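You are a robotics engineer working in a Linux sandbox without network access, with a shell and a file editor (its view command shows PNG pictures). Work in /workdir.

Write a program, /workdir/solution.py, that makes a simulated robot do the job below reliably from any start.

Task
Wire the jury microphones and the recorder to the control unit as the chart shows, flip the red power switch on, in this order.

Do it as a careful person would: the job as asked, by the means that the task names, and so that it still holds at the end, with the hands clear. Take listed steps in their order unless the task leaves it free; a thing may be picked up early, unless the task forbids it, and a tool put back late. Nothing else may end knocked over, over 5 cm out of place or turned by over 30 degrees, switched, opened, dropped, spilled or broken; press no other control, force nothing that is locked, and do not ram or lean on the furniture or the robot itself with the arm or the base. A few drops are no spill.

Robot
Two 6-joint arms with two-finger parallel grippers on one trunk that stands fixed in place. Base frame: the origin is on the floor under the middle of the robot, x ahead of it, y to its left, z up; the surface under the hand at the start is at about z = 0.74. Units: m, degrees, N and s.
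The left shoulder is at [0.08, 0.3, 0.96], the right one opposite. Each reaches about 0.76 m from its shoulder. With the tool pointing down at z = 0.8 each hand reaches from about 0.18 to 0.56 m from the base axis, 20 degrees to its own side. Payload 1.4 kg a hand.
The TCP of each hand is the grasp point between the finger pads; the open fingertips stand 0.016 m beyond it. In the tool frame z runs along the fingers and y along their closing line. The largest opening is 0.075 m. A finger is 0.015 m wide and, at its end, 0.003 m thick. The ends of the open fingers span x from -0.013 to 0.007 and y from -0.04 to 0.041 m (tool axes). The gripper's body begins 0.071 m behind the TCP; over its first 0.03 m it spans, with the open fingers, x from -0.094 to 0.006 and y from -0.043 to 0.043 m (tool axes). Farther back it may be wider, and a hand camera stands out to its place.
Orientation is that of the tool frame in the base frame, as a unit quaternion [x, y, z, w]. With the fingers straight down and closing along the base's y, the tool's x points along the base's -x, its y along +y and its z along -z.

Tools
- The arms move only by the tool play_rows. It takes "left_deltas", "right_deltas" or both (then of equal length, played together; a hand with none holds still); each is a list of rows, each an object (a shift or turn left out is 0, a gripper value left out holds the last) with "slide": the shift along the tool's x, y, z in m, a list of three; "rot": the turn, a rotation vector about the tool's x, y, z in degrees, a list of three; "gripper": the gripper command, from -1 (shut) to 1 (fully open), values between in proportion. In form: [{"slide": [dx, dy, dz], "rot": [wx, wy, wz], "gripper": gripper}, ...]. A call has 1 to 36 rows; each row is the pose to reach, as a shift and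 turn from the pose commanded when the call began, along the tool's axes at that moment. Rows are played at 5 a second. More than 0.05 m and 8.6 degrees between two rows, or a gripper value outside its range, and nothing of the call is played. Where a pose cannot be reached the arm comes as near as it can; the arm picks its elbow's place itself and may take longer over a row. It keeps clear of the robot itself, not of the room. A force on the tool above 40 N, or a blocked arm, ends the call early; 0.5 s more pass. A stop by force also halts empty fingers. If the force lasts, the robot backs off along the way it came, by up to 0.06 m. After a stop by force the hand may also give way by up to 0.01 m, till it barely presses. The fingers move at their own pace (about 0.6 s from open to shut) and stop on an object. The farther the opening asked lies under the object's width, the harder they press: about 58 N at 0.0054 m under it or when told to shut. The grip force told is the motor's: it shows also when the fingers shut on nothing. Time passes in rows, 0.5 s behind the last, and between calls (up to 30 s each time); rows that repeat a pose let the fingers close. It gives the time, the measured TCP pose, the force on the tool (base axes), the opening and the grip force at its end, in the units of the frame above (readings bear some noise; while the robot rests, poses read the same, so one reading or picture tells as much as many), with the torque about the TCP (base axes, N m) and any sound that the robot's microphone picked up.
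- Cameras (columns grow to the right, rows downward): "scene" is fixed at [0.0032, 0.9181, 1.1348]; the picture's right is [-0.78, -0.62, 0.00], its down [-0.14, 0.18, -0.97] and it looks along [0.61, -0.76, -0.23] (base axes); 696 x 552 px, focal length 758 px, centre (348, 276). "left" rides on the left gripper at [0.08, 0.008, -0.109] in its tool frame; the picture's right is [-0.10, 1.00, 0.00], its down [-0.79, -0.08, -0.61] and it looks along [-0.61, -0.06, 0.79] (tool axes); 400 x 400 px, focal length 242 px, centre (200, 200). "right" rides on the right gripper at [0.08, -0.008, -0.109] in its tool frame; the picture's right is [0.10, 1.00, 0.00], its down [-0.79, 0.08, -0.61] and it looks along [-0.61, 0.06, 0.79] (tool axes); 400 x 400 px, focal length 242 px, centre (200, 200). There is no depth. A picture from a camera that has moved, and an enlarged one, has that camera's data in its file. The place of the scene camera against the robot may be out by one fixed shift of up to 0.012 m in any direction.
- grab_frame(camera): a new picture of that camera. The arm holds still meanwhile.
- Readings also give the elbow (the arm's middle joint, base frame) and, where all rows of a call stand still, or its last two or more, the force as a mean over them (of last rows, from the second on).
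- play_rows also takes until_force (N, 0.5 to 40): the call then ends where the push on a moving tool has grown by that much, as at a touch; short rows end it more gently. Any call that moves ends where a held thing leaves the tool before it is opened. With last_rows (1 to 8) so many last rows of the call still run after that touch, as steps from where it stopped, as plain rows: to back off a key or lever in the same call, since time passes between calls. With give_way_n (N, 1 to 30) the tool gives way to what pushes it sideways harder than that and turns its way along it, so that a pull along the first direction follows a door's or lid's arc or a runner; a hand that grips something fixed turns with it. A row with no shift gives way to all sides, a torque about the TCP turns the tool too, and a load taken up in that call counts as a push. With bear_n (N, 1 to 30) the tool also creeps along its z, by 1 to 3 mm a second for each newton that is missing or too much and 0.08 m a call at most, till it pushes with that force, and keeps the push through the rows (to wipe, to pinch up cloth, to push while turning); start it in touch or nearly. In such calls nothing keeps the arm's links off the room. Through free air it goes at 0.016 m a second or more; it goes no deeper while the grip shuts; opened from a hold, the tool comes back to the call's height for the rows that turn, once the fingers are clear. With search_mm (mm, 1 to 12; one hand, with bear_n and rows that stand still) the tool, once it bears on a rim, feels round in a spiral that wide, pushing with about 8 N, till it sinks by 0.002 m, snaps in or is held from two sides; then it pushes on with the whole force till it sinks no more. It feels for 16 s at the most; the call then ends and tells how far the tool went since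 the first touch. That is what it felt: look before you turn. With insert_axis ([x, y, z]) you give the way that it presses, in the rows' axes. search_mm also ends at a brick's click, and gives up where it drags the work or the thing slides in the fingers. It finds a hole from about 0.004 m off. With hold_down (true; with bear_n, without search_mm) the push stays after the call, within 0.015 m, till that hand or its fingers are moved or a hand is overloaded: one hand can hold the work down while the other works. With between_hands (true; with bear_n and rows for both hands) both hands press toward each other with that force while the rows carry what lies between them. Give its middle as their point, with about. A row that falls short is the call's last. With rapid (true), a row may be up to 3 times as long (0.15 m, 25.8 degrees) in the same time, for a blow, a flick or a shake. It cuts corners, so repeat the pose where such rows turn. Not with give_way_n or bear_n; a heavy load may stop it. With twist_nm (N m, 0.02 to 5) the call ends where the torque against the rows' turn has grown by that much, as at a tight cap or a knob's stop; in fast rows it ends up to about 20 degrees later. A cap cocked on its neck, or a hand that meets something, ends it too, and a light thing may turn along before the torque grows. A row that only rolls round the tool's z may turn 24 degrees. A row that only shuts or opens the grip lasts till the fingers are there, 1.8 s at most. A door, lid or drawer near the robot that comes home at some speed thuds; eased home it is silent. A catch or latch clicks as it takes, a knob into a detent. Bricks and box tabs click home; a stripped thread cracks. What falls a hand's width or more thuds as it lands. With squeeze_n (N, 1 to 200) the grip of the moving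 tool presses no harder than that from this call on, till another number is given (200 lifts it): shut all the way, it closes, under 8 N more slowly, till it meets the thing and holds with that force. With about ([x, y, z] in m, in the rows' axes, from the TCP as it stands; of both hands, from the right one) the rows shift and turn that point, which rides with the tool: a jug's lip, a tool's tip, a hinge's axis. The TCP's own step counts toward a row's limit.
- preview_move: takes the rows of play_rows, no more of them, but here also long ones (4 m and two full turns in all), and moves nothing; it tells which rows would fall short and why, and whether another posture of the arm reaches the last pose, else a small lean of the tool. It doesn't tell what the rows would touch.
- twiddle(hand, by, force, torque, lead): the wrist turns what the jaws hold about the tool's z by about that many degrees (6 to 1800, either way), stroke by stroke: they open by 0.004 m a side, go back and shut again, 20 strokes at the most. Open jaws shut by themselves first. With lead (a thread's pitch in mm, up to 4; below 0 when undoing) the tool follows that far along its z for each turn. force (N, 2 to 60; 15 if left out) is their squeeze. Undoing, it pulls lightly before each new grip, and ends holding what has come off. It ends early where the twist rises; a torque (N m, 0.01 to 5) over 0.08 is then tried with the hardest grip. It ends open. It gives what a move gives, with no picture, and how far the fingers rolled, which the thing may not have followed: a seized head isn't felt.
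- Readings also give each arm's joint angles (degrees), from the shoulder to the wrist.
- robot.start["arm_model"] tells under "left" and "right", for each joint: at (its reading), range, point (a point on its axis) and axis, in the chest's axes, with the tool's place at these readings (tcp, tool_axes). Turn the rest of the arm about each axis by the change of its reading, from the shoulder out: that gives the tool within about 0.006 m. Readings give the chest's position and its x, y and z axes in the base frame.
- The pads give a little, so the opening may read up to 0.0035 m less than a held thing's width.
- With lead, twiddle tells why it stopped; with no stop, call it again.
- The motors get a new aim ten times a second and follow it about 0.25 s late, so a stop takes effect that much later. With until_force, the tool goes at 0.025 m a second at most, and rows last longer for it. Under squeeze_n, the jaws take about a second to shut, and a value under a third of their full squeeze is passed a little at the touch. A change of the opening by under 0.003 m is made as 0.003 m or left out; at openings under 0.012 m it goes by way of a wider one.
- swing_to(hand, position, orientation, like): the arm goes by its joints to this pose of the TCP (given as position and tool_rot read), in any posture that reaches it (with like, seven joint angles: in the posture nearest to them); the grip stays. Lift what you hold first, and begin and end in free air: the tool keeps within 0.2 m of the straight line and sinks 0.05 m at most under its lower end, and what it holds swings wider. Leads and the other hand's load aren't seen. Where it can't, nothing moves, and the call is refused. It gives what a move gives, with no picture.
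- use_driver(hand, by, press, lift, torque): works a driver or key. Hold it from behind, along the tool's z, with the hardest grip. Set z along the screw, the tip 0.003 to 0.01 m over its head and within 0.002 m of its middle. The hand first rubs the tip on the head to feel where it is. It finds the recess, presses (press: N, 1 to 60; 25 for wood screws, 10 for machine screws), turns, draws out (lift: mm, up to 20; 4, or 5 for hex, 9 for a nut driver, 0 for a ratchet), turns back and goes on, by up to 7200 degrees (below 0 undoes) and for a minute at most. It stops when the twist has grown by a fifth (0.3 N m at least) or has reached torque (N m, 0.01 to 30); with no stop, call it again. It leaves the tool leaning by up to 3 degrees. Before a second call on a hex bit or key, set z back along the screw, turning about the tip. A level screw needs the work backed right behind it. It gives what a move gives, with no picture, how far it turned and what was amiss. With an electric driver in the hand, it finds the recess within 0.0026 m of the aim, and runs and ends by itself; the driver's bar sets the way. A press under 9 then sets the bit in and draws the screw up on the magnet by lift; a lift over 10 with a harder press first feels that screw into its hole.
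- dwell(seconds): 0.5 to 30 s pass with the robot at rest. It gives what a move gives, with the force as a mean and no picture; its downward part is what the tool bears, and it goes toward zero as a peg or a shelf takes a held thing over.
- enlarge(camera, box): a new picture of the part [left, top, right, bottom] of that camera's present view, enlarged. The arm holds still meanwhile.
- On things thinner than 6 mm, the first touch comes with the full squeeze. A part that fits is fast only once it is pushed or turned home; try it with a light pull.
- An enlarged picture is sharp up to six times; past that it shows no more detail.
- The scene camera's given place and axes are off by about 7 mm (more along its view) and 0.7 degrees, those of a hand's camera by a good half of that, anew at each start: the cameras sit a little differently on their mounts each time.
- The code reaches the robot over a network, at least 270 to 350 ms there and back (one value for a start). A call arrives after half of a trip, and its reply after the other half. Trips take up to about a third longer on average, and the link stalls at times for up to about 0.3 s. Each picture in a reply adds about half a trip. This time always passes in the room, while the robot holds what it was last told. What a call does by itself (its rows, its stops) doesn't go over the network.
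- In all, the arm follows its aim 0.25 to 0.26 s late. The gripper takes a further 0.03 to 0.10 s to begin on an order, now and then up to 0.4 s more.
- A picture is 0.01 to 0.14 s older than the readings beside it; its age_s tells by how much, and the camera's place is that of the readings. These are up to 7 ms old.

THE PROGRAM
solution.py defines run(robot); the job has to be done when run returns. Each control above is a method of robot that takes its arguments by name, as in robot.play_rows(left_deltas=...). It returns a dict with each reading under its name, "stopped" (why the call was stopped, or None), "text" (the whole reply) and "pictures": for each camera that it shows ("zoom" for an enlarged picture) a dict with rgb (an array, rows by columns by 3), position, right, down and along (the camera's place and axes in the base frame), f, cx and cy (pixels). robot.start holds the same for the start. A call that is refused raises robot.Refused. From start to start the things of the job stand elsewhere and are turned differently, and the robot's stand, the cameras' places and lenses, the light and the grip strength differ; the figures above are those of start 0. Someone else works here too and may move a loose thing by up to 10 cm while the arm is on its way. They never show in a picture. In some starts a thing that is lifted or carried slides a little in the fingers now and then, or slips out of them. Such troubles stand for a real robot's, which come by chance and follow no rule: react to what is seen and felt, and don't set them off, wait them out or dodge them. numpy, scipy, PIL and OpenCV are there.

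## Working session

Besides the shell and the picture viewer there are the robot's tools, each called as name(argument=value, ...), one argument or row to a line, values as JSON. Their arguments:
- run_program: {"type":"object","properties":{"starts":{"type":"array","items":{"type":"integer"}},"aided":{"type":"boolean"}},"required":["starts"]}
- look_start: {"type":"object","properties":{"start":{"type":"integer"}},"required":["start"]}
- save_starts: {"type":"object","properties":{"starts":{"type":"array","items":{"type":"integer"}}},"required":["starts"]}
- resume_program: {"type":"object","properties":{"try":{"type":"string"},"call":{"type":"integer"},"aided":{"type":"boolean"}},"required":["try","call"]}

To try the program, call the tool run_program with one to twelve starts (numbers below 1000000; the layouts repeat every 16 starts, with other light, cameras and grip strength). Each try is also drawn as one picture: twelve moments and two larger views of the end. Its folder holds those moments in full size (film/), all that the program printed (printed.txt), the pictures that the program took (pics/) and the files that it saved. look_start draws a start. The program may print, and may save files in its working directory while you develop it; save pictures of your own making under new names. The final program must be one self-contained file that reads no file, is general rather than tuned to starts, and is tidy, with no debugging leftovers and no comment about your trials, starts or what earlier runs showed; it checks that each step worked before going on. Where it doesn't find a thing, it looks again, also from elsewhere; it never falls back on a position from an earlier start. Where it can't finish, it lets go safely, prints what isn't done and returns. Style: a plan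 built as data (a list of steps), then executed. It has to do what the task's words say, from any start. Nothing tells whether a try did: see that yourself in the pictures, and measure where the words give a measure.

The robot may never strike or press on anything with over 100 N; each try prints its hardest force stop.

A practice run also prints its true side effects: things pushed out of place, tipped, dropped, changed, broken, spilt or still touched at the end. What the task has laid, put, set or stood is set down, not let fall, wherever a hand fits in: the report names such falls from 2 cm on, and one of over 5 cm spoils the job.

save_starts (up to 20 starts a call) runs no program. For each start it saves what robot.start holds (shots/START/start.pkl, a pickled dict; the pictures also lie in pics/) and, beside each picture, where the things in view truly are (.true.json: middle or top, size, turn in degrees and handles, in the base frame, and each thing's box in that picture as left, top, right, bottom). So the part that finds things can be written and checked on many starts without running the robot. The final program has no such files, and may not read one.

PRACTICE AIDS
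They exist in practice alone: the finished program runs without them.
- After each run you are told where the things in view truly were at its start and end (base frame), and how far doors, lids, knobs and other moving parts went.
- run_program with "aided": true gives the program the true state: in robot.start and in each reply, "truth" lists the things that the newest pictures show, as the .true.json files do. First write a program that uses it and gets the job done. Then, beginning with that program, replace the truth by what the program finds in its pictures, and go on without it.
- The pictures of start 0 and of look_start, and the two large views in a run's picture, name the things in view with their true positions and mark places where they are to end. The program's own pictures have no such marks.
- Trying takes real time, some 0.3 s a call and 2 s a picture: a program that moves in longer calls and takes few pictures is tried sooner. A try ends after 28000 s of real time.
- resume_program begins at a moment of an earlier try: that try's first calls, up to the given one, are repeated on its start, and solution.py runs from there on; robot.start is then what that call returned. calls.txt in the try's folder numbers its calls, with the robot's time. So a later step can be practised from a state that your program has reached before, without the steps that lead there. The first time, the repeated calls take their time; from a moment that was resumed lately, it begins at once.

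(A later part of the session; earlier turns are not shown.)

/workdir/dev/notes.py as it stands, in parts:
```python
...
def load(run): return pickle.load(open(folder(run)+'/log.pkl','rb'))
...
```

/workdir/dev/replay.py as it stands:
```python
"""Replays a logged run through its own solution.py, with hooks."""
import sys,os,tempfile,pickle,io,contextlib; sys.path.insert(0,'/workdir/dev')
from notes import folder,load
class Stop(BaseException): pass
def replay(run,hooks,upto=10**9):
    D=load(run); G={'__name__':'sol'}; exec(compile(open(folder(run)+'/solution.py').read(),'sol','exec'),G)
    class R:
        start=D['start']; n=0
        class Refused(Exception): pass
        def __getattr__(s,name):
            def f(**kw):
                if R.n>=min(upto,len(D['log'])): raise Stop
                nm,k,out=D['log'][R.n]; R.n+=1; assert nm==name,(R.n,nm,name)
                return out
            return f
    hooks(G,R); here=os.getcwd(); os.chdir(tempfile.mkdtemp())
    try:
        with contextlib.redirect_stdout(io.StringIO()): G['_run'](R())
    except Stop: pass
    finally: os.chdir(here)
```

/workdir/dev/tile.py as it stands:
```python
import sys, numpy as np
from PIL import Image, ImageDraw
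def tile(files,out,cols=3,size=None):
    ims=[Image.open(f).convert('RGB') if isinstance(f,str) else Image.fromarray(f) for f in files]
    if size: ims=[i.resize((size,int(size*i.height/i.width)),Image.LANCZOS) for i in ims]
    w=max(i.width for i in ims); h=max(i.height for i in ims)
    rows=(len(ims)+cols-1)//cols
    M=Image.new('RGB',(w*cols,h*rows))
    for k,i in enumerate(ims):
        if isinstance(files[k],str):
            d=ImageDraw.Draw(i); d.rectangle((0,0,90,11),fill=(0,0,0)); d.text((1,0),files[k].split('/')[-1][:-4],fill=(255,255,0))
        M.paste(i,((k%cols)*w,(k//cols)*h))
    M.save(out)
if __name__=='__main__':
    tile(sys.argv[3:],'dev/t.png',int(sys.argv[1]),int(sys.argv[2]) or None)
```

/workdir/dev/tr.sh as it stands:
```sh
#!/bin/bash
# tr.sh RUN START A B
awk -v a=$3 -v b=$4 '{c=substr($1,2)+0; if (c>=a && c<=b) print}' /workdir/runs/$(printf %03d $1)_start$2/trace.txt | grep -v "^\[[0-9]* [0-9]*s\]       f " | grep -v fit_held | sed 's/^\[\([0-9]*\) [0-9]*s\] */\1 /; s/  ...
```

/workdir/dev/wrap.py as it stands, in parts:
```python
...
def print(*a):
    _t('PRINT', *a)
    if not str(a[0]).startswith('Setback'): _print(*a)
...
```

View /workdir/dev/t.png

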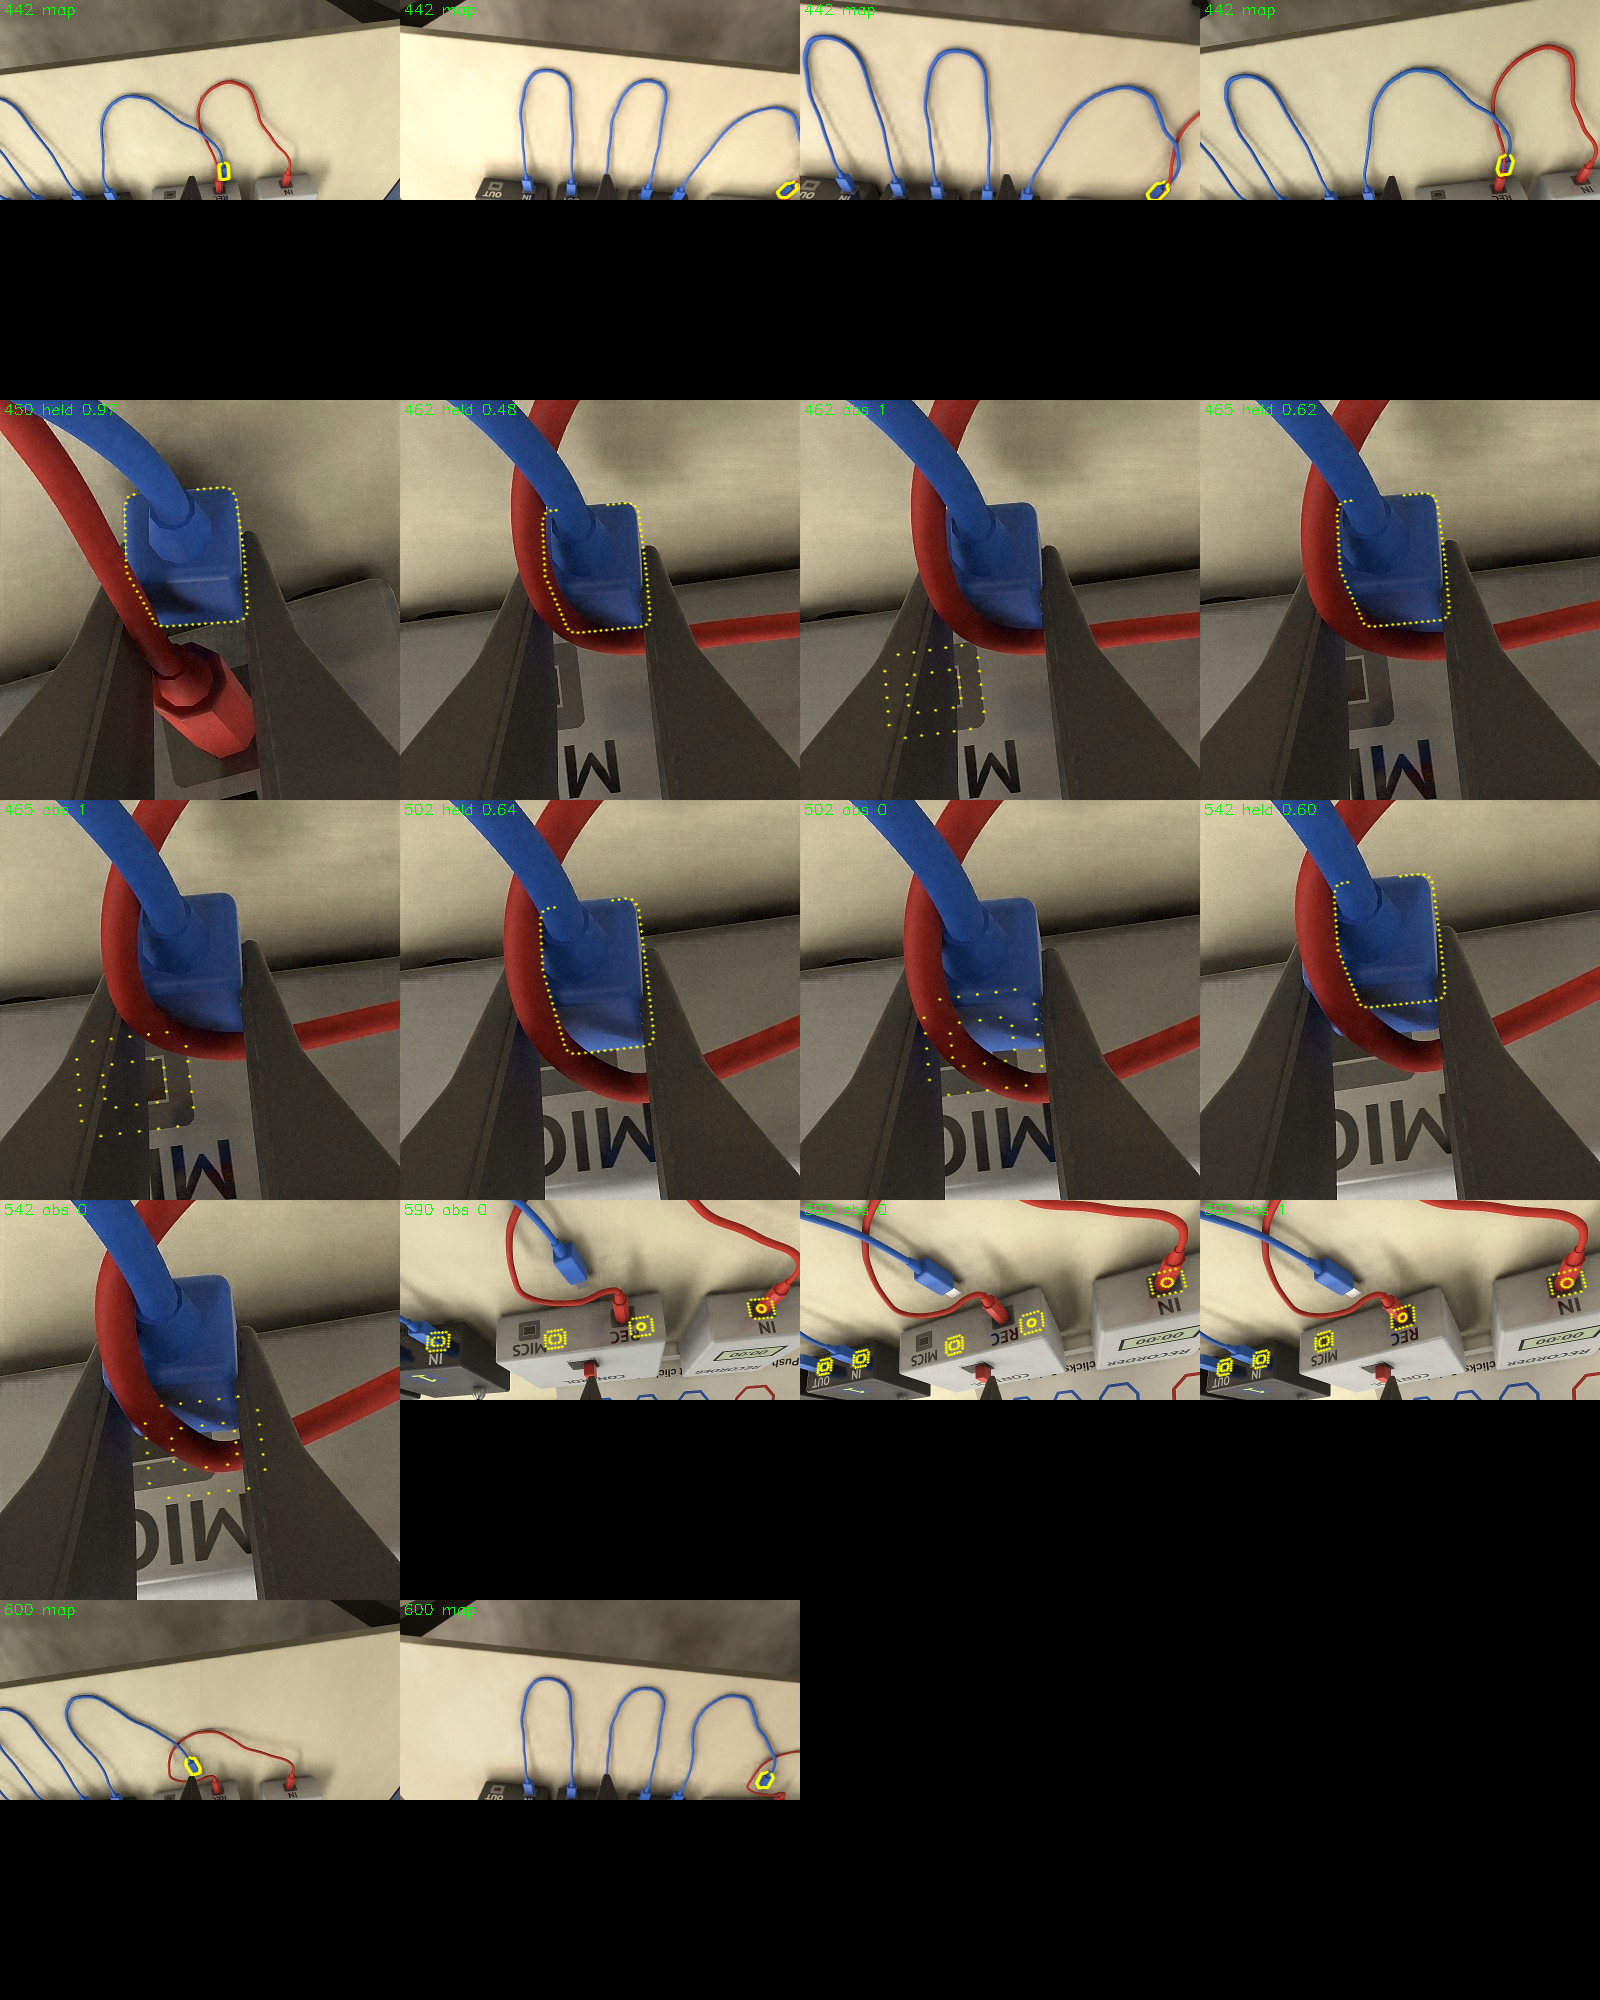

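```bash
cd /workdir && export OMP_NUM_THREADS=1 OPENBLAS_NUM_THREADS=1 && dev/tr.sh 27 99 476 670 150 | grep -v "^ *$" | head -70; python dev/notes.py 27:99 5 320 map held obs 476-660
```

```text
479 pairs [['501,-20/-29 0.90', '531,-94/-0 1.00']]
479 plug_in [('control', 'MICS')]
479 grasp left [490. -14. 759. 30. -29. 0.] gap 31 plug yaw -29 
481 measure_plug 0.88 [514. -30.1 746.9] [ 0.1 0.8 -29.4] d [-0.8 -0.1 -0.1] [ 0.7 0.8 -0.5] gap 49.8
481 grasp left [491. -17. 762. 30. -29. 0.] gap 31 plug yaw -29 RUN -22 47
483 measure_plug 0.88 [514.9 -29.5 747.2] [ 0.1 -0.5 -29.2] d [0.5 1. 0.2] [-0. -0.5 0.2] gap 30.8
488 held 0.82 [515.4 -28.1 746.9] [ -0.2 0.9 -29.3] d [-0.5 -0.1 -0.2] [-0.4 1. 0. ] gap 16.0
490 strain 3.3 [464.7 12.6 767.1] [177.4 32.5 149.9]
490 line_up [('control', 'MICS')]
492 strain 3.6 [472.8 21.7 802.7] [178.2 34.4 167.4]
493 strain 3.9 [472.1 23.7 803. ] [178.7 34.7 176.1]
494 strain 3.2 [470.6 23.8 792.9] [178.4 33.9 175.7]
495 strain 2.8 [469.5 23.5 785. ] [178.5 33.6 175.7]
496 held 1.00 [496.4 22.6 770.8] [ 1.1 -2.9 -3.5] d [0.1 0. 0.2] [ 0.2 -0.5 -0. ] gap 16.0
496 observe ['clMICS'] {'cl': [536.6, 62.8, -3.0, 1.0, 0.0]}
496 mouth [-6. -1.7 0.1]
497 strain 3.2 [467.3 20.8 784. ] [179. 33.6 177.1]
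499 held 1.00 [500. 16. 767.2] [ 0.1 -0.2 -2.8] d [-0. -0. 0.] [ 0.1 -0. -0. ] gap 16.0
499 observe ['clMICS'] {'cl': [535.1, 62.2, -3.2, 1.1, -0.0]}
499 mouth [-2. -0.9 0.1]
530 PUSHED blue left f 16.5 NOCLICK [ 8.4 -2.6 2.2] [ 0.4 -1.9 -4.9]
534 stuck False
537 held 1.00 [499.5 15.3 768.6] [-0.3 -0.1 -2.9] d [ 0. -0. -0.1] [-0. 0.1 0. ] gap 16.0
537 observe ['clMICS'] {'cl': [542.4, 56.7, -1.4, 1.0, 0.1]}
537 mouth [ 9.3 -5.8 -0.9]
560 PUSHED blue left f 5.8 NOCLICK [-6. -0.9 -2.1] [-0.2 -0.2 -0.5]
564 stuck False
567 held 0.86 [507.4 8.1 768.1] [-0.2 -0.4 -1.3] d [ 0.2 -0. -0.1] [ 0. -0.1 0. ] gap 16.0
567 observe ['clMICS'] {'cl': [541.6, 57.2, -0.6, 1.1, -0.0]}
567 mouth [-0.5 1.5 0.7]
601 PUSHED blue left f 17.3 NOCLICK [-0.4 0.5 3.4] [ 0.3 -2.4 -3. ]
605 stuck False
608 held 0.93 [506.9 8.9 767.9] [-0.1 -0.1 -0.4] d [-0.2 0. -0. ] [ 0. 0.1 -0. ] gap 16.0
608 observe ['clMICS'] {'cl': [541.3, 57.4, -0.2, 1.1, -0.1]}
608 mouth [0.2 0. 0. ]
634 !! ['heard: snap']
634 PUSHED blue left f 14.5 click [9.6 3.4 3.6] [-0.1 -1.5 0.8]
654 knob ('[578.5 68.5 808.1] [-0.1 0. 0.2]', np.False_)
661 !! ['heard: click']
667 knob ('[578.9 52.7 808.1] [-0.1 0. 0.2]', np.True_)
```

View /workdir/dev/t.png

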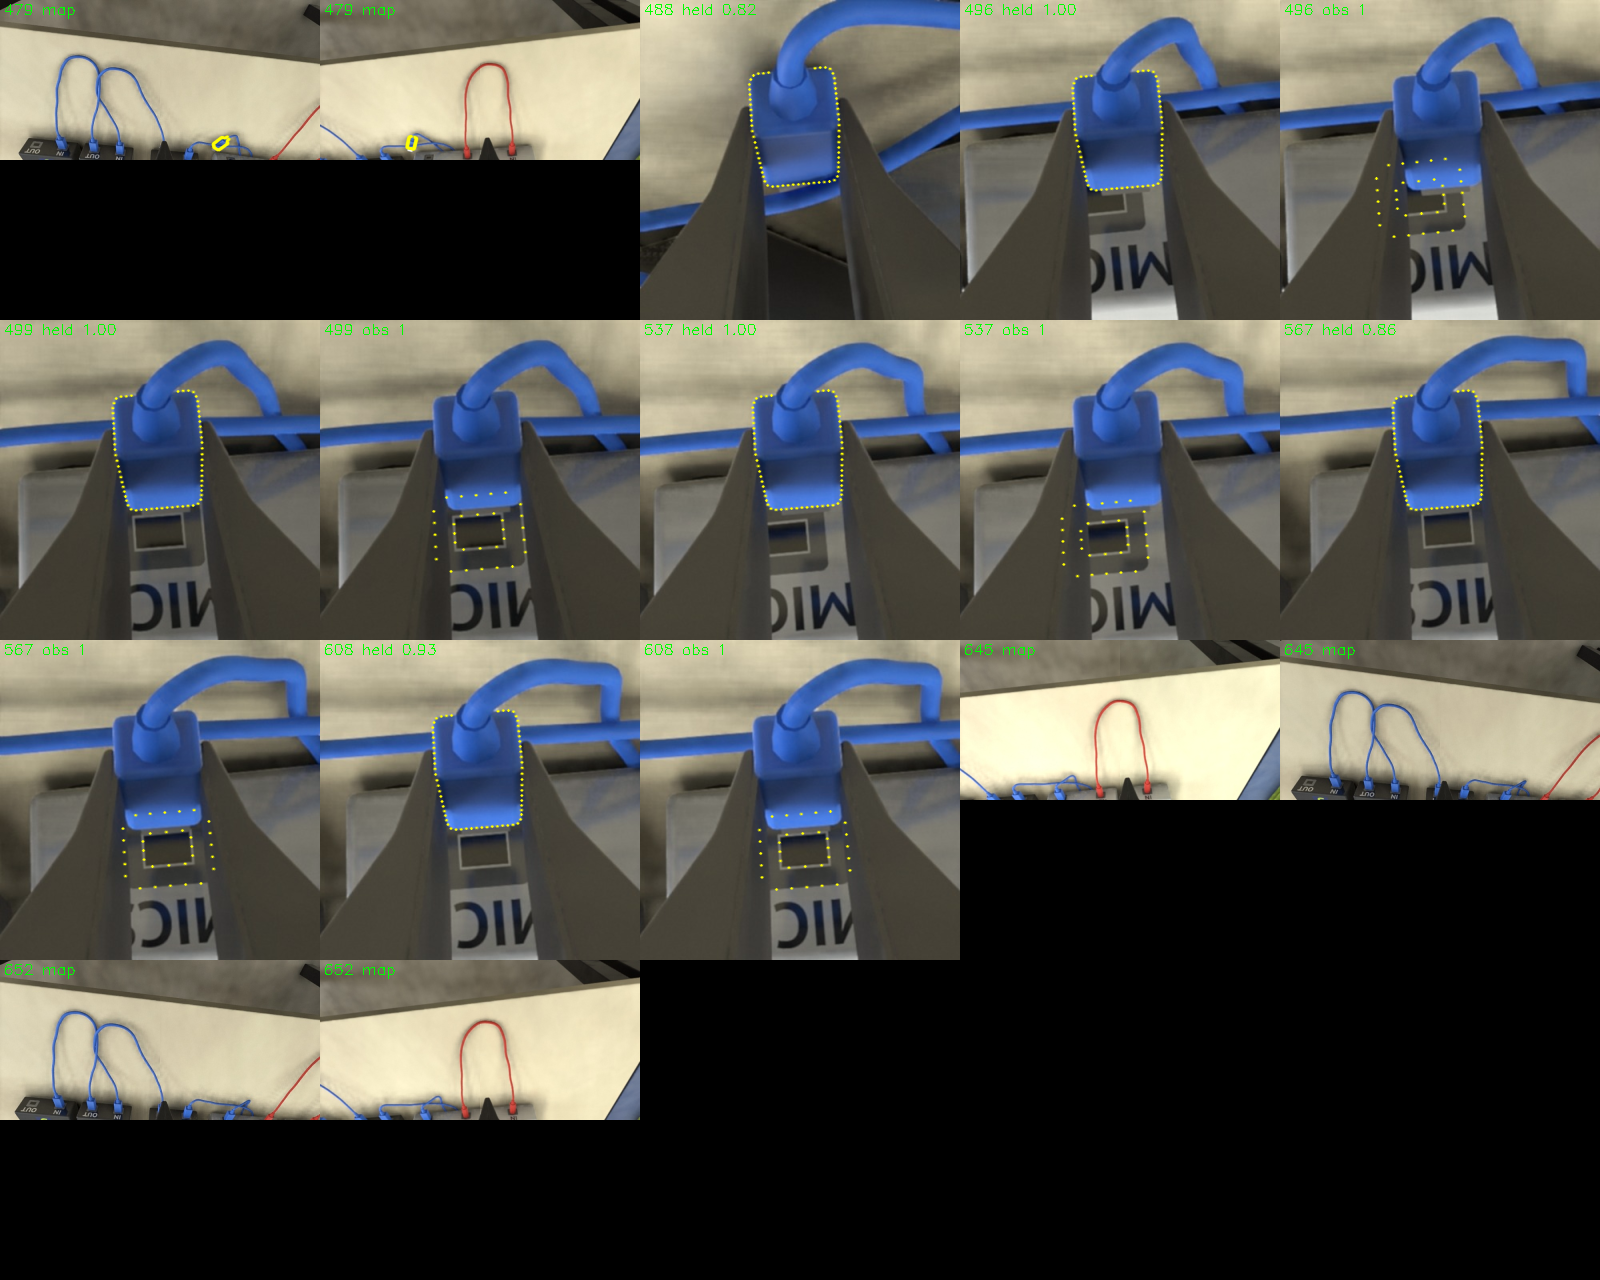

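```bash
cd /workdir && cat dev/shadow.py | head -60; cat dev/capture.py | head -40; cat dev/wrap.py | head -150; ls shots | tr '\n' ' '; ls shots/0 shots/0/* | head -20
```

```text
"""Replays a run; every observe() is also done by the present source on a copy."""
from replay import *
import numpy as np, sys, copy, glob
np.set_printoptions(suppress=True,precision=1,linewidth=200)
N={'__name__':'new'}; exec(compile(''.join(open(f).read() for f in sorted(glob.glob('/workdir/src/p*.py'))),'SRC','exec'),N)
OUT=[]; KEEP={}
def hooks(G,R):
    Room=G['Room']; ob=Room.observe; sh={}
    ms=N['match_socket']; last=[]
    def m(*a,**k): o=ms(*a,**k); last.append(o[0][0] if o else 0); return o
    N['match_socket']=m
    so=N['Room']._solve; info=[None]
    def sv(self,*a): o=so(self,*a); info[0]='surprise %.0f edges %s/%d'%(o[3],(np.abs(o[2][0])<2.5).sum(),len(o[2][0])); return o
    N['Room']._solve=sv
    def a(room,pics,names=None,**k):
        fr=sys._getframe(1)
        r=sh.get('r') or sh.setdefault('r',N['Room'](room.arms)); KEEP['r']=r
        r.state,r.covariance,r.known,r.plugged=room.state.copy(),room.covariance.copy(),set(room.known),dict(room.plugged)
        p=pics[0]; pose,err=p.pose,p.arm.errors.copy(); del last[:]
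        o2=r.observe(pics,names,**k); tool2=p.tool; p.pose,p.arm.errors=pose,err
        o=ob(room,pics,names,**k)
        if fr.f_code.co_name=='sight_socket':
            g,s=fr.f_locals['grasp'],fr.f_locals['socket']
            a1=(p.tool@g.held).inverse().apply(room.socket(*s).p)*1e3; a2=(tool2@g.held).inverse().apply(r.socket(*s).p)*1e3
            OUT.append('%d %s%s%s old %d new %d score %.2f det %.1f %s d %s'%(R.n,s[0][0],s[0][-1],s[1],s in o,s in o2,max(last+[0]),r.looks[s][0]/1e3,a2,a2-a1)+' '+str(info[0])+' strain %.1f'%np.degrees(np.linalg.norm(N['turn_vector'](g.arm.slack.R))))
        elif o!=o2: OUT.append('%d differ -%s +%s'%(R.n,o-o2,o2-o))
        return o
    Room.observe=a
replay(sys.argv[1],hooks); print('\n'.join(OUT))
import cv2
cv2.imwrite('/workdir/dev/m%s.png'%sys.argv[2],cv2.resize(np.hstack([np.clip(128+2*v[1],0,255) for v in KEEP['r'].looks.values()]).astype(np.uint8),None,fx=2,fy=2))
"""capture(run, calls) -> pictures + job state, rebuilt with the present source."""
from replay import *
import numpy as np, copy
def capture(run,upto):
    f='/workdir/dev/cap_%s_%d.pkl'%(run.replace(':','_'),upto)
    if os.path.exists(f): return pickle.load(open(f,'rb'))
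    S=[]
    def hooks(G,R):
        def dump(p): return dict(rgb=p.rgb.astype(np.uint8),f=p.f,centre=p.centre,gap=p.gap,side=p.arm.side,mount=(p.arm.mount.R,p.arm.mount.p),pose=(p.pose.R,p.pose.p))
        def room(j): return dict(state=j.room.state.copy(),plugged={k:v.colour for k,v in j.room.plugged.items()})
        J=G['Job']; sl,mp=J.sight_leads,G['measure_plug']; JJ=[]
        def a(j,kind):
            JJ[:]=[j]; o=sl(j,kind); S.append(dict(tag='map',call=R.n,colour=kind.colour,pics=[dump(p) for p in o[1]],plugs=[(p.pose.R,p.pose.p,p.score) for p in o[0]],**room(j))); return o
        def b(pic,plug,reach,**k):
            j=JJ[0]
            pics=pic if isinstance(pic,list) else [pic]
            S.append(dict(tag='above' if reach else 'near',call=R.n,colour=plug.kind.colour,pics=[dump(p) for p in pics],plugs=[(plug.pose.R,plug.pose.p,plug.score)],**room(j))); return mp(pic,plug,reach,**k)
        J.sight_leads,G['measure_plug']=a,b
    replay(run,hooks,upto); pickle.dump(S,open(f,'wb')); return S
def rebuild(G,run,s):
    class Rb: start=load.cache.setdefault(run,None) or load(run)['start']
    load.cache[run]=Rb.start
    job=G['Job'](Rb); r=job.room; r.state=s['state']; r.known=set(G['BOXES']); r.plugged={k:G['PLUGS'][v] for k,v in s['plugged'].items()}
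    for side,a in job.arms.items(): a.errors=r.state[r.index[side]]
    P=G['Pose']; pics=[]
    for d in s['pics']:
        p=object.__new__(G['Picture']); p.rgb=d['rgb'].astype(np.float32); p.f=d['f']; p.centre=d['centre']; p.gap=d['gap']; p.arm=job.arms[d['side']]; p.arm.mount=P(*d['mount']); p.pose=P(*d['pose']); p._channels={}; pics.append(p)
    return job,pics,[G['Plug'](G['PLUGS'][s['colour']],P(R,p),sc) for R,p,sc in s['plugs']]
load.cache={}
if __name__=='__main__':
    for a in sys.argv[1:]: r,u=a.rsplit(':',1); print(a,len(capture(r,int(u))))


# ---- development wrapper
import pickle, traceback, io, contextlib, zlib
np.set_printoptions(suppress=True, precision=1, linewidth=200)
NOTES = []; TRACE = []; _STATE = {'calls': 0, 't': 0}
def _t(*a): TRACE.append('[%d %.0fs] ' % (_STATE['calls'], _STATE['t']) + ' '.join(str(x) for x in a))
class _Rec:
    def __init__(s, r):
        s._r = r; s.start = r.start; s.Refused = r.Refused; s.log = []
    def __getattr__(s, name):
        def call(**kw):
            try: out = getattr(s._r, name)(**kw)
            except s.Refused as e: _t('REFUSED', e); raise
            _STATE['calls'] += 1; _STATE['t'] = out.get('time', _STATE['t'])
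            s.log.append((name, kw, out))
            odd = [l for l in out['text'].split('\n') if l.startswith(('heard', 'stopped')) or 'reach' in l or 'short' in l]
            if odd: _t('   !!', odd)
            return out
        return call
def _note(tag, pic, pts=None, **kw):
    NOTES.append(dict(tag=tag, call=_STATE['calls'], rgb=cv2.imencode('.jpg', pic.rgb.clip(0, 255).astype(np.uint8), [1, 92])[1], pts=pts, **kw))
def _pp(p): return '%s %s' % (np.round(p.p * 1000, 1), np.round(Rotation.from_matrix(p.R).as_euler('xyz', degrees=True), 1))
def _hook(owner, name, after=None, before=None):
    get = (lambda: owner[name]) if isinstance(owner, dict) else (lambda: getattr(owner, name))
    try: f = get()
    except (KeyError, AttributeError): return
    def g(*a, **k):
        c = before(*a, **k) if before else None
        out = f(*a, **k)
        if after: after(out, *a, **k)
        return out
    if isinstance(owner, dict): owner[name] = g
    else: setattr(owner, name, g)
import sys as _sys
def _fit_after(out, pictures, kind, prior, *a, **k):
    who = _sys._getframe(2).f_code.co_name
    if who in ('sight_plugs', 'fit_held', 'fit_propped') or who.startswith('<'): return
    _note('%s %.2f' % (who[-5:], out[1]), pictures[-1], plug_outline(pictures[-1], kind, out[0])[1]); _t('  ', who, '%.2f' % out[1], _pp(out[0]), 'd', _pp(prior.inverse() @ out[0]), 'gap %.1f' % (pictures[-1].gap * 1000))
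_hook(globals(), 'fit_plug', _fit_after)
def _prop_after(out, pic, plug, reach):
    _note('prop_plug %.2f' % out[1], pic, plug_outline(pic, plug.kind, out[0])[1]); _t('   propped %.2f' % out[1], _pp(out[0]))
_hook(globals(), 'fit_propped', _prop_after)
def _held_after(out, pic, kind, held):
    _note('held %.2f' % out[1], pic, plug_outline(pic, kind, pic.tool @ out[0])[1]); _t('   held %.2f' % out[1], _pp(pic.tool @ out[0]), 'd', _pp(held.inverse() @ out[0]), 'gap %.1f' % (pic.gap * 1000))
_hook(globals(), 'fit_held', _held_after)
_hook(Job, 'sight_socket', lambda out, job, g, socket, expected, **k: _t('   mouth', out and np.round((out.p - expected) * 1000, 1)))
def _obs_after(out, room, pictures, *a, **k):
    pic = pictures[0]; pts = [pic.project(room.box(n).apply(socket_edges(BOXES[n], l)[0])) for n in room.known for l in BOXES[n].sockets]
    _note('obs %d' % len(out), pic, np.vstack(pts) if pts else None)
    _t('   observe', sorted(n[0] + n[-1] + l for n, l in out), {n[0] + n[-1]: np.round(room.state[room.index[n]] * [1e3, 1e3, 57.3, 1e3, 57.3], 1).tolist() for n in {n for n, _ in out}} if len(out) < 3 else '')
_hook(Room, 'observe', _obs_after)
def _leads_after(out, job, kind, *a):
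    for pic in out[1]: _note('map', pic, np.vstack([plug_outline(pic, kind, p.pose)[1] for p in out[0]]) if out[0] else None)
_hook(Job, 'sight_leads', _leads_after)
_hook(Job, 'pair_plugs', lambda out, *a, **k: _t('pairs', [['%.0f,%.0f/%.0f %.2f%s' % (*(p.middle[:2] * 1000), np.degrees(p.pose.yaw), p.score, '' if p.anchor is None else ' ANCHOR %.0f,%.0f' % tuple(p.anchor[:2] * 1000)) for p in q] for q in out]))
_hook(Job, 'choose_grasp', lambda g, job, plug, *a, **k: _t('   grasp None') if g is None else _t('   grasp', g.arm.side, np.round(hand_numbers(g.tool) * [1e3, 1e3, 1e3, 1, 1, 1]), 'gap %.0f' % (g.gap * 1000), 'plug yaw %.0f' % np.degrees(plug.pose.yaw), 'RUN %.0f %.0f' % (g.run_in * 1000, g.run_out * 1000) if g.run_in or g.run_out else ''))
for _n in ('plug_in', 'set_down', 'let_go', 'press_again', 'line_up', 'tug', 'check_wiring', 'switch_on'): _hook(Job, _n, before=(lambda n: lambda *a, **k: _t(n, [x for x in a if isinstance(x, tuple)]))(_n))
_hook(Job, 'lay', before=lambda job, g, place: _t('   lay', _pp(place)))
def _bear_after(out, push, aim, motions):
    if not hasattr(push, 'ref'): push.ref = _sys._getframe(2).f_locals.get('mouth', aim)
    _t('      f %.1f' % push.force, _sys._getframe(2).f_code.co_name, len(motions), _pp(push.ref.inverse() @ push.grasp.plug), _STATE['force'])
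_hook(Push, 'bear', _bear_after)
def _take_after(out, arm, reply): _STATE['force'] = reply[arm.side + '_force']
_hook(Arm, 'take_readings', _take_after)
_hook(Push, 'relax', before=lambda push: push.force and _t('PUSHED', push.grasp.kind.colour, push.arm.side, 'f %.1f' % push.force, 'click' if push.arm.clicked else 'NOCLICK', _pp(push.ref.inverse() @ push.grasp.plug) if hasattr(push, 'ref') else ''))
_hook(Push, 'is_stuck', lambda out, push: _t('stuck', out))
def _move_after(out, arm, *a, **k):
    if _sys._getframe(2).f_code.co_name == 'haul':
        a = np.degrees(np.linalg.norm(turn_vector(arm.slack.R)))
        if a > 2.5: _t('   strain %.1f' % a, _pp(arm.tool))
_hook(Arm, 'move', _move_after)
def _knob_after(out, pic, box): _note('knob', pic, pic.project(out[0].apply(np.array(list(itertools.product((-.5, .5), repeat=3))) * KNOB_SIZE)) if out else None); _t('knob', out and (_pp(out[0]), out[1]))
_hook(globals(), 'sight_knob', _knob_after)
_hook(globals(), 'cable_grips', lambda out, pic, *a: (_note('grips', pic, pic.project(np.array([g[1] for g in out])) if out else None), _t('   grips', np.round([g[0] for g in out], 1))))
_hook(Job, 'way_out', lambda out, job, arm, tool, *a: _t('   pull', np.round(hand_numbers(tool) * [1e3, 1e3, 1e3, 1, 1, 1]), np.round(out * 1000)))
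_print = print
def print(*a):
    _t('PRINT', *a)
    if not str(a[0]).startswith('Setback'): _print(*a)
_run = run
def run(robot):
    rec = _Rec(robot)
    try:
        _run(rec)
    except Exception:
        _t(traceback.format_exc()); print(traceback.format_exc()[-400:])
    finally:
        open('trace.txt', 'w').write('\n'.join(TRACE) + '\n')
        pickle.dump(dict(start=robot.start, log=rec.log, notes=NOTES), open('log.pkl', 'wb'))
0 1 10 100 101 102 103 104 105 106 107 108 109 11 110 111 12 13 14 15 2 3 4 5 6 7 8 9 shots/0/start.pkl

shots/0:
pics
start.pkl

shots/0/pics:
000_left.json
000_left.png
000_left.true.json
000_right.json
000_right.png
000_right.true.json
000_scene.json
000_scene.png
000_scene.true.json
```

```bash
cd /workdir && f=$(find shots/1 -name '*scene*.true.json' | head -1); python - <<E
import json
d=json.load(open("$f"))
for t in (d if isinstance(d,list) else d.get('things',d)): print(str(t)[:200])
E
awk 'length>120' src/*.py | wc -l; awk 'length>130' src/*.py | wc -l
```

```text
{'name': 'blue lead', 'centre': [0.449, 0.268, 0.745], 'corners': [[0.475, 0.334, 0.742], [0.418, 0.339, 0.744], [0.414, 0.185, 0.747], [0.463, 0.161, 0.747]], 'top_z': 0.748, 'box': [168, 229, 278, 2
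{'name': 'blue plug', 'centre': [0.403, 0.163, 0.747], 'size': [0.017, 0.014, 0.053], 'yaw': 154.0, 'tilt': 90, 'foot_top_z': [0.74, 0.754], 'box': [255, 283, 282, 307]}
{'name': 'blue plug', 'centre': [0.452, 0.139, 0.747], 'size': [0.017, 0.014, 0.053], 'yaw': 154.0, 'tilt': 90, 'foot_top_z': [0.74, 0.754], 'box': [277, 260, 304, 283]}
{'name': 'blue lead', 'centre': [0.291, -0.155, 0.743], 'corners': [[0.29, -0.054, 0.747], [0.248, -0.225, 0.742], [0.289, -0.234, 0.742], [0.342, -0.067, 0.747]], 'top_z': 0.748, 'box': [379, 363, 49
{'name': 'blue plug', 'centre': [0.296, -0.03, 0.747], 'size': [0.017, 0.014, 0.053], 'yaw': -14.0, 'tilt': 90, 'foot_top_z': [0.74, 0.754], 'box': [349, 375, 381, 396]}
{'name': 'blue plug', 'centre': [0.348, -0.043, 0.747], 'size': [0.017, 0.014, 0.053], 'yaw': -14.0, 'tilt': 90, 'foot_top_z': [0.74, 0.754], 'box': [365, 346, 396, 366]}
{'name': 'blue lead', 'centre': [0.447, -0.217, 0.743], 'corners': [[0.457, -0.111, 0.747], [0.407, -0.13, 0.747], [0.43, -0.298, 0.742], [0.472, -0.291, 0.742]], 'top_z': 0.748, 'box': [438, 301, 552
{'name': 'blue plug', 'centre': [0.398, -0.107, 0.747], 'size': [0.017, 0.014, 0.053], 'yaw': 20.0, 'tilt': 90, 'foot_top_z': [0.74, 0.754], 'box': [410, 330, 443, 343]}
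{'name': 'blue plug', 'centre': [0.449, -0.088, 0.747], 'size': [0.017, 0.014, 0.053], 'yaw': 20.0, 'tilt': 90, 'foot_top_z': [0.74, 0.754], 'box': [406, 298, 438, 312]}
{'name': 'red lead', 'centre': [0.405, 0.218, 0.743], 'corners': [[0.408, 0.295, 0.742], [0.354, 0.13, 0.747], [0.406, 0.116, 0.747], [0.452, 0.282, 0.742]], 'top_z': 0.748, 'box': [192, 251, 295, 327
{'name': 'red plug', 'centre': [0.346, 0.098, 0.747], 'size': [0.014, 0.014, 0.07], 'yaw': 165.0, 'tilt': 90, 'foot_top_z': [0.74, 0.755], 'box': [277, 325, 315, 348]}
{'name': 'red plug', 'centre': [0.398, 0.084, 0.747], 'size': [0.014, 0.014, 0.07], 'yaw': 165.0, 'tilt': 90, 'foot_top_z': [0.74, 0.755], 'box': [294, 297, 332, 320]}
{'name': 'red power switch', 'centre': [0.53, 0.167, 0.807], 'handles': [[0.53, 0.167, 0.808]], 'moves': 'slides', 'axis': [0.0, -1.0, 0.0], 'now': 0.0, 'shut_open': [0.0, 0.014], 'box': [278, 204, 28
{'name': 'right jury microphone', 'centre': [0.587, -0.349, 0.863], 'size': [0.125, 0.223, 0.247], 'yaw': -93.0, 'tilt': 0, 'foot_top_z': [0.74, 0.987], 'box': [552, 134, 642, 322]}
{'name': 'recorder', 'centre': [0.543, 0.347, 0.769], 'size': [0.11, 0.12, 0.058], 'yaw': -81.0, 'tilt': 0, 'foot_top_z': [0.74, 0.798], 'box': [167, 150, 225, 229]}
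{'name': 'middle jury microphone', 'centre': [0.601, -0.188, 0.863], 'size': [0.125, 0.223, 0.247], 'yaw': -88.0, 'tilt': 0, 'foot_top_z': [0.74, 0.987], 'box': [452, 102, 542, 305]}
31
2
```

```bash
cd /workdir && python - <<'E'
import json,glob
from PIL import Image
ims=[]
for s in range(16):
    d=json.load(open(f'shots/{s}/pics/000_scene.true.json'))
    d=d if isinstance(d,list) else d['things']
    if s==1: print(sorted({t['name'] for t in d}))
    c=[t for t in d if 'chart' in t['name']]
    im=Image.open(f'shots/{s}/pics/000_scene.png').convert('RGB')
    b=c[0]['box'] if c else (100,50,400,250)
    ims.append(im.crop((b[0]-5,b[1]-5,b[2]+5,b[3]+5)).resize((400,300),Image.LANCZOS))
W=Image.new('RGB',(1600,1200))
for k,i in enumerate(ims): W.paste(i,(k%4*400,k//4*300))
W.save('dev/t.png')
E
cat dev/replay.py
```

```text
['blue lead', 'blue plug', 'middle jury microphone', 'recorder', 'red lead', 'red plug', 'red power switch', 'right jury microphone']
"""Replays a logged run through its own solution.py, with hooks."""
import sys,os,tempfile,pickle,io,contextlib; sys.path.insert(0,'/workdir/dev')
from notes import folder,load
class Stop(BaseException): pass
def replay(run,hooks,upto=10**9):
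    D=load(run); G={'__name__':'sol'}; exec(compile(open(folder(run)+'/solution.py').read(),'sol','exec'),G)
    class R:
        start=D['start']; n=0
        class Refused(Exception): pass
        def __getattr__(s,name):
            def f(**kw):
                if R.n>=min(upto,len(D['log'])): raise Stop
                nm,k,out=D['log'][R.n]; R.n+=1; assert nm==name,(R.n,nm,name)
                return out
            return f
    hooks(G,R); here=os.getcwd(); os.chdir(tempfile.mkdtemp())
    try:
        with contextlib.redirect_stdout(io.StringIO()): G['_run'](R())
    except Stop: pass
    finally: os.chdir(here)
```

View /workdir/dev/t.png

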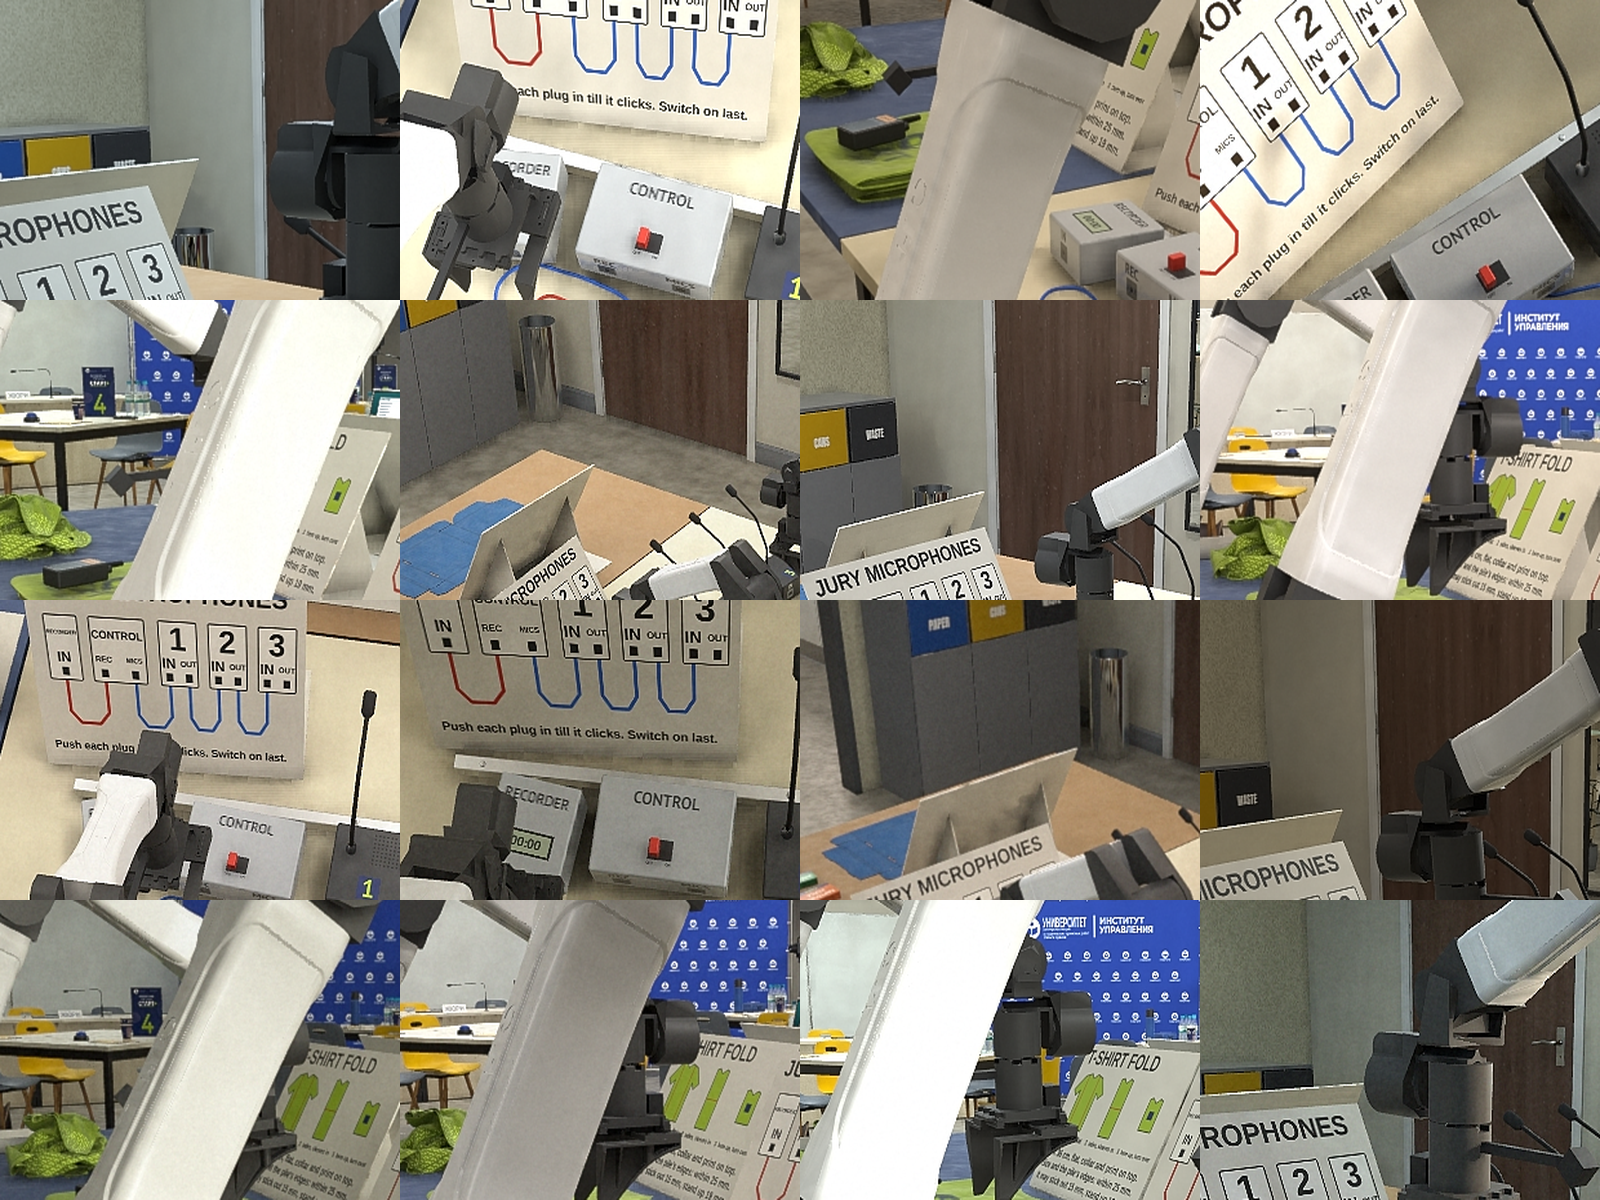

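```bash
cd /workdir && python - <<'E'
from PIL import Image
W=Image.new('RGB',(2000,1584))
for s in range(16):
    im=Image.open(f'shots/{s}/pics/000_scene.png').convert('RGB').resize((500,396),Image.LANCZOS)
    W.paste(im,(s%4*500,s//4*396))
W.save('dev/t.png')
E
```

```text
(no output)
```

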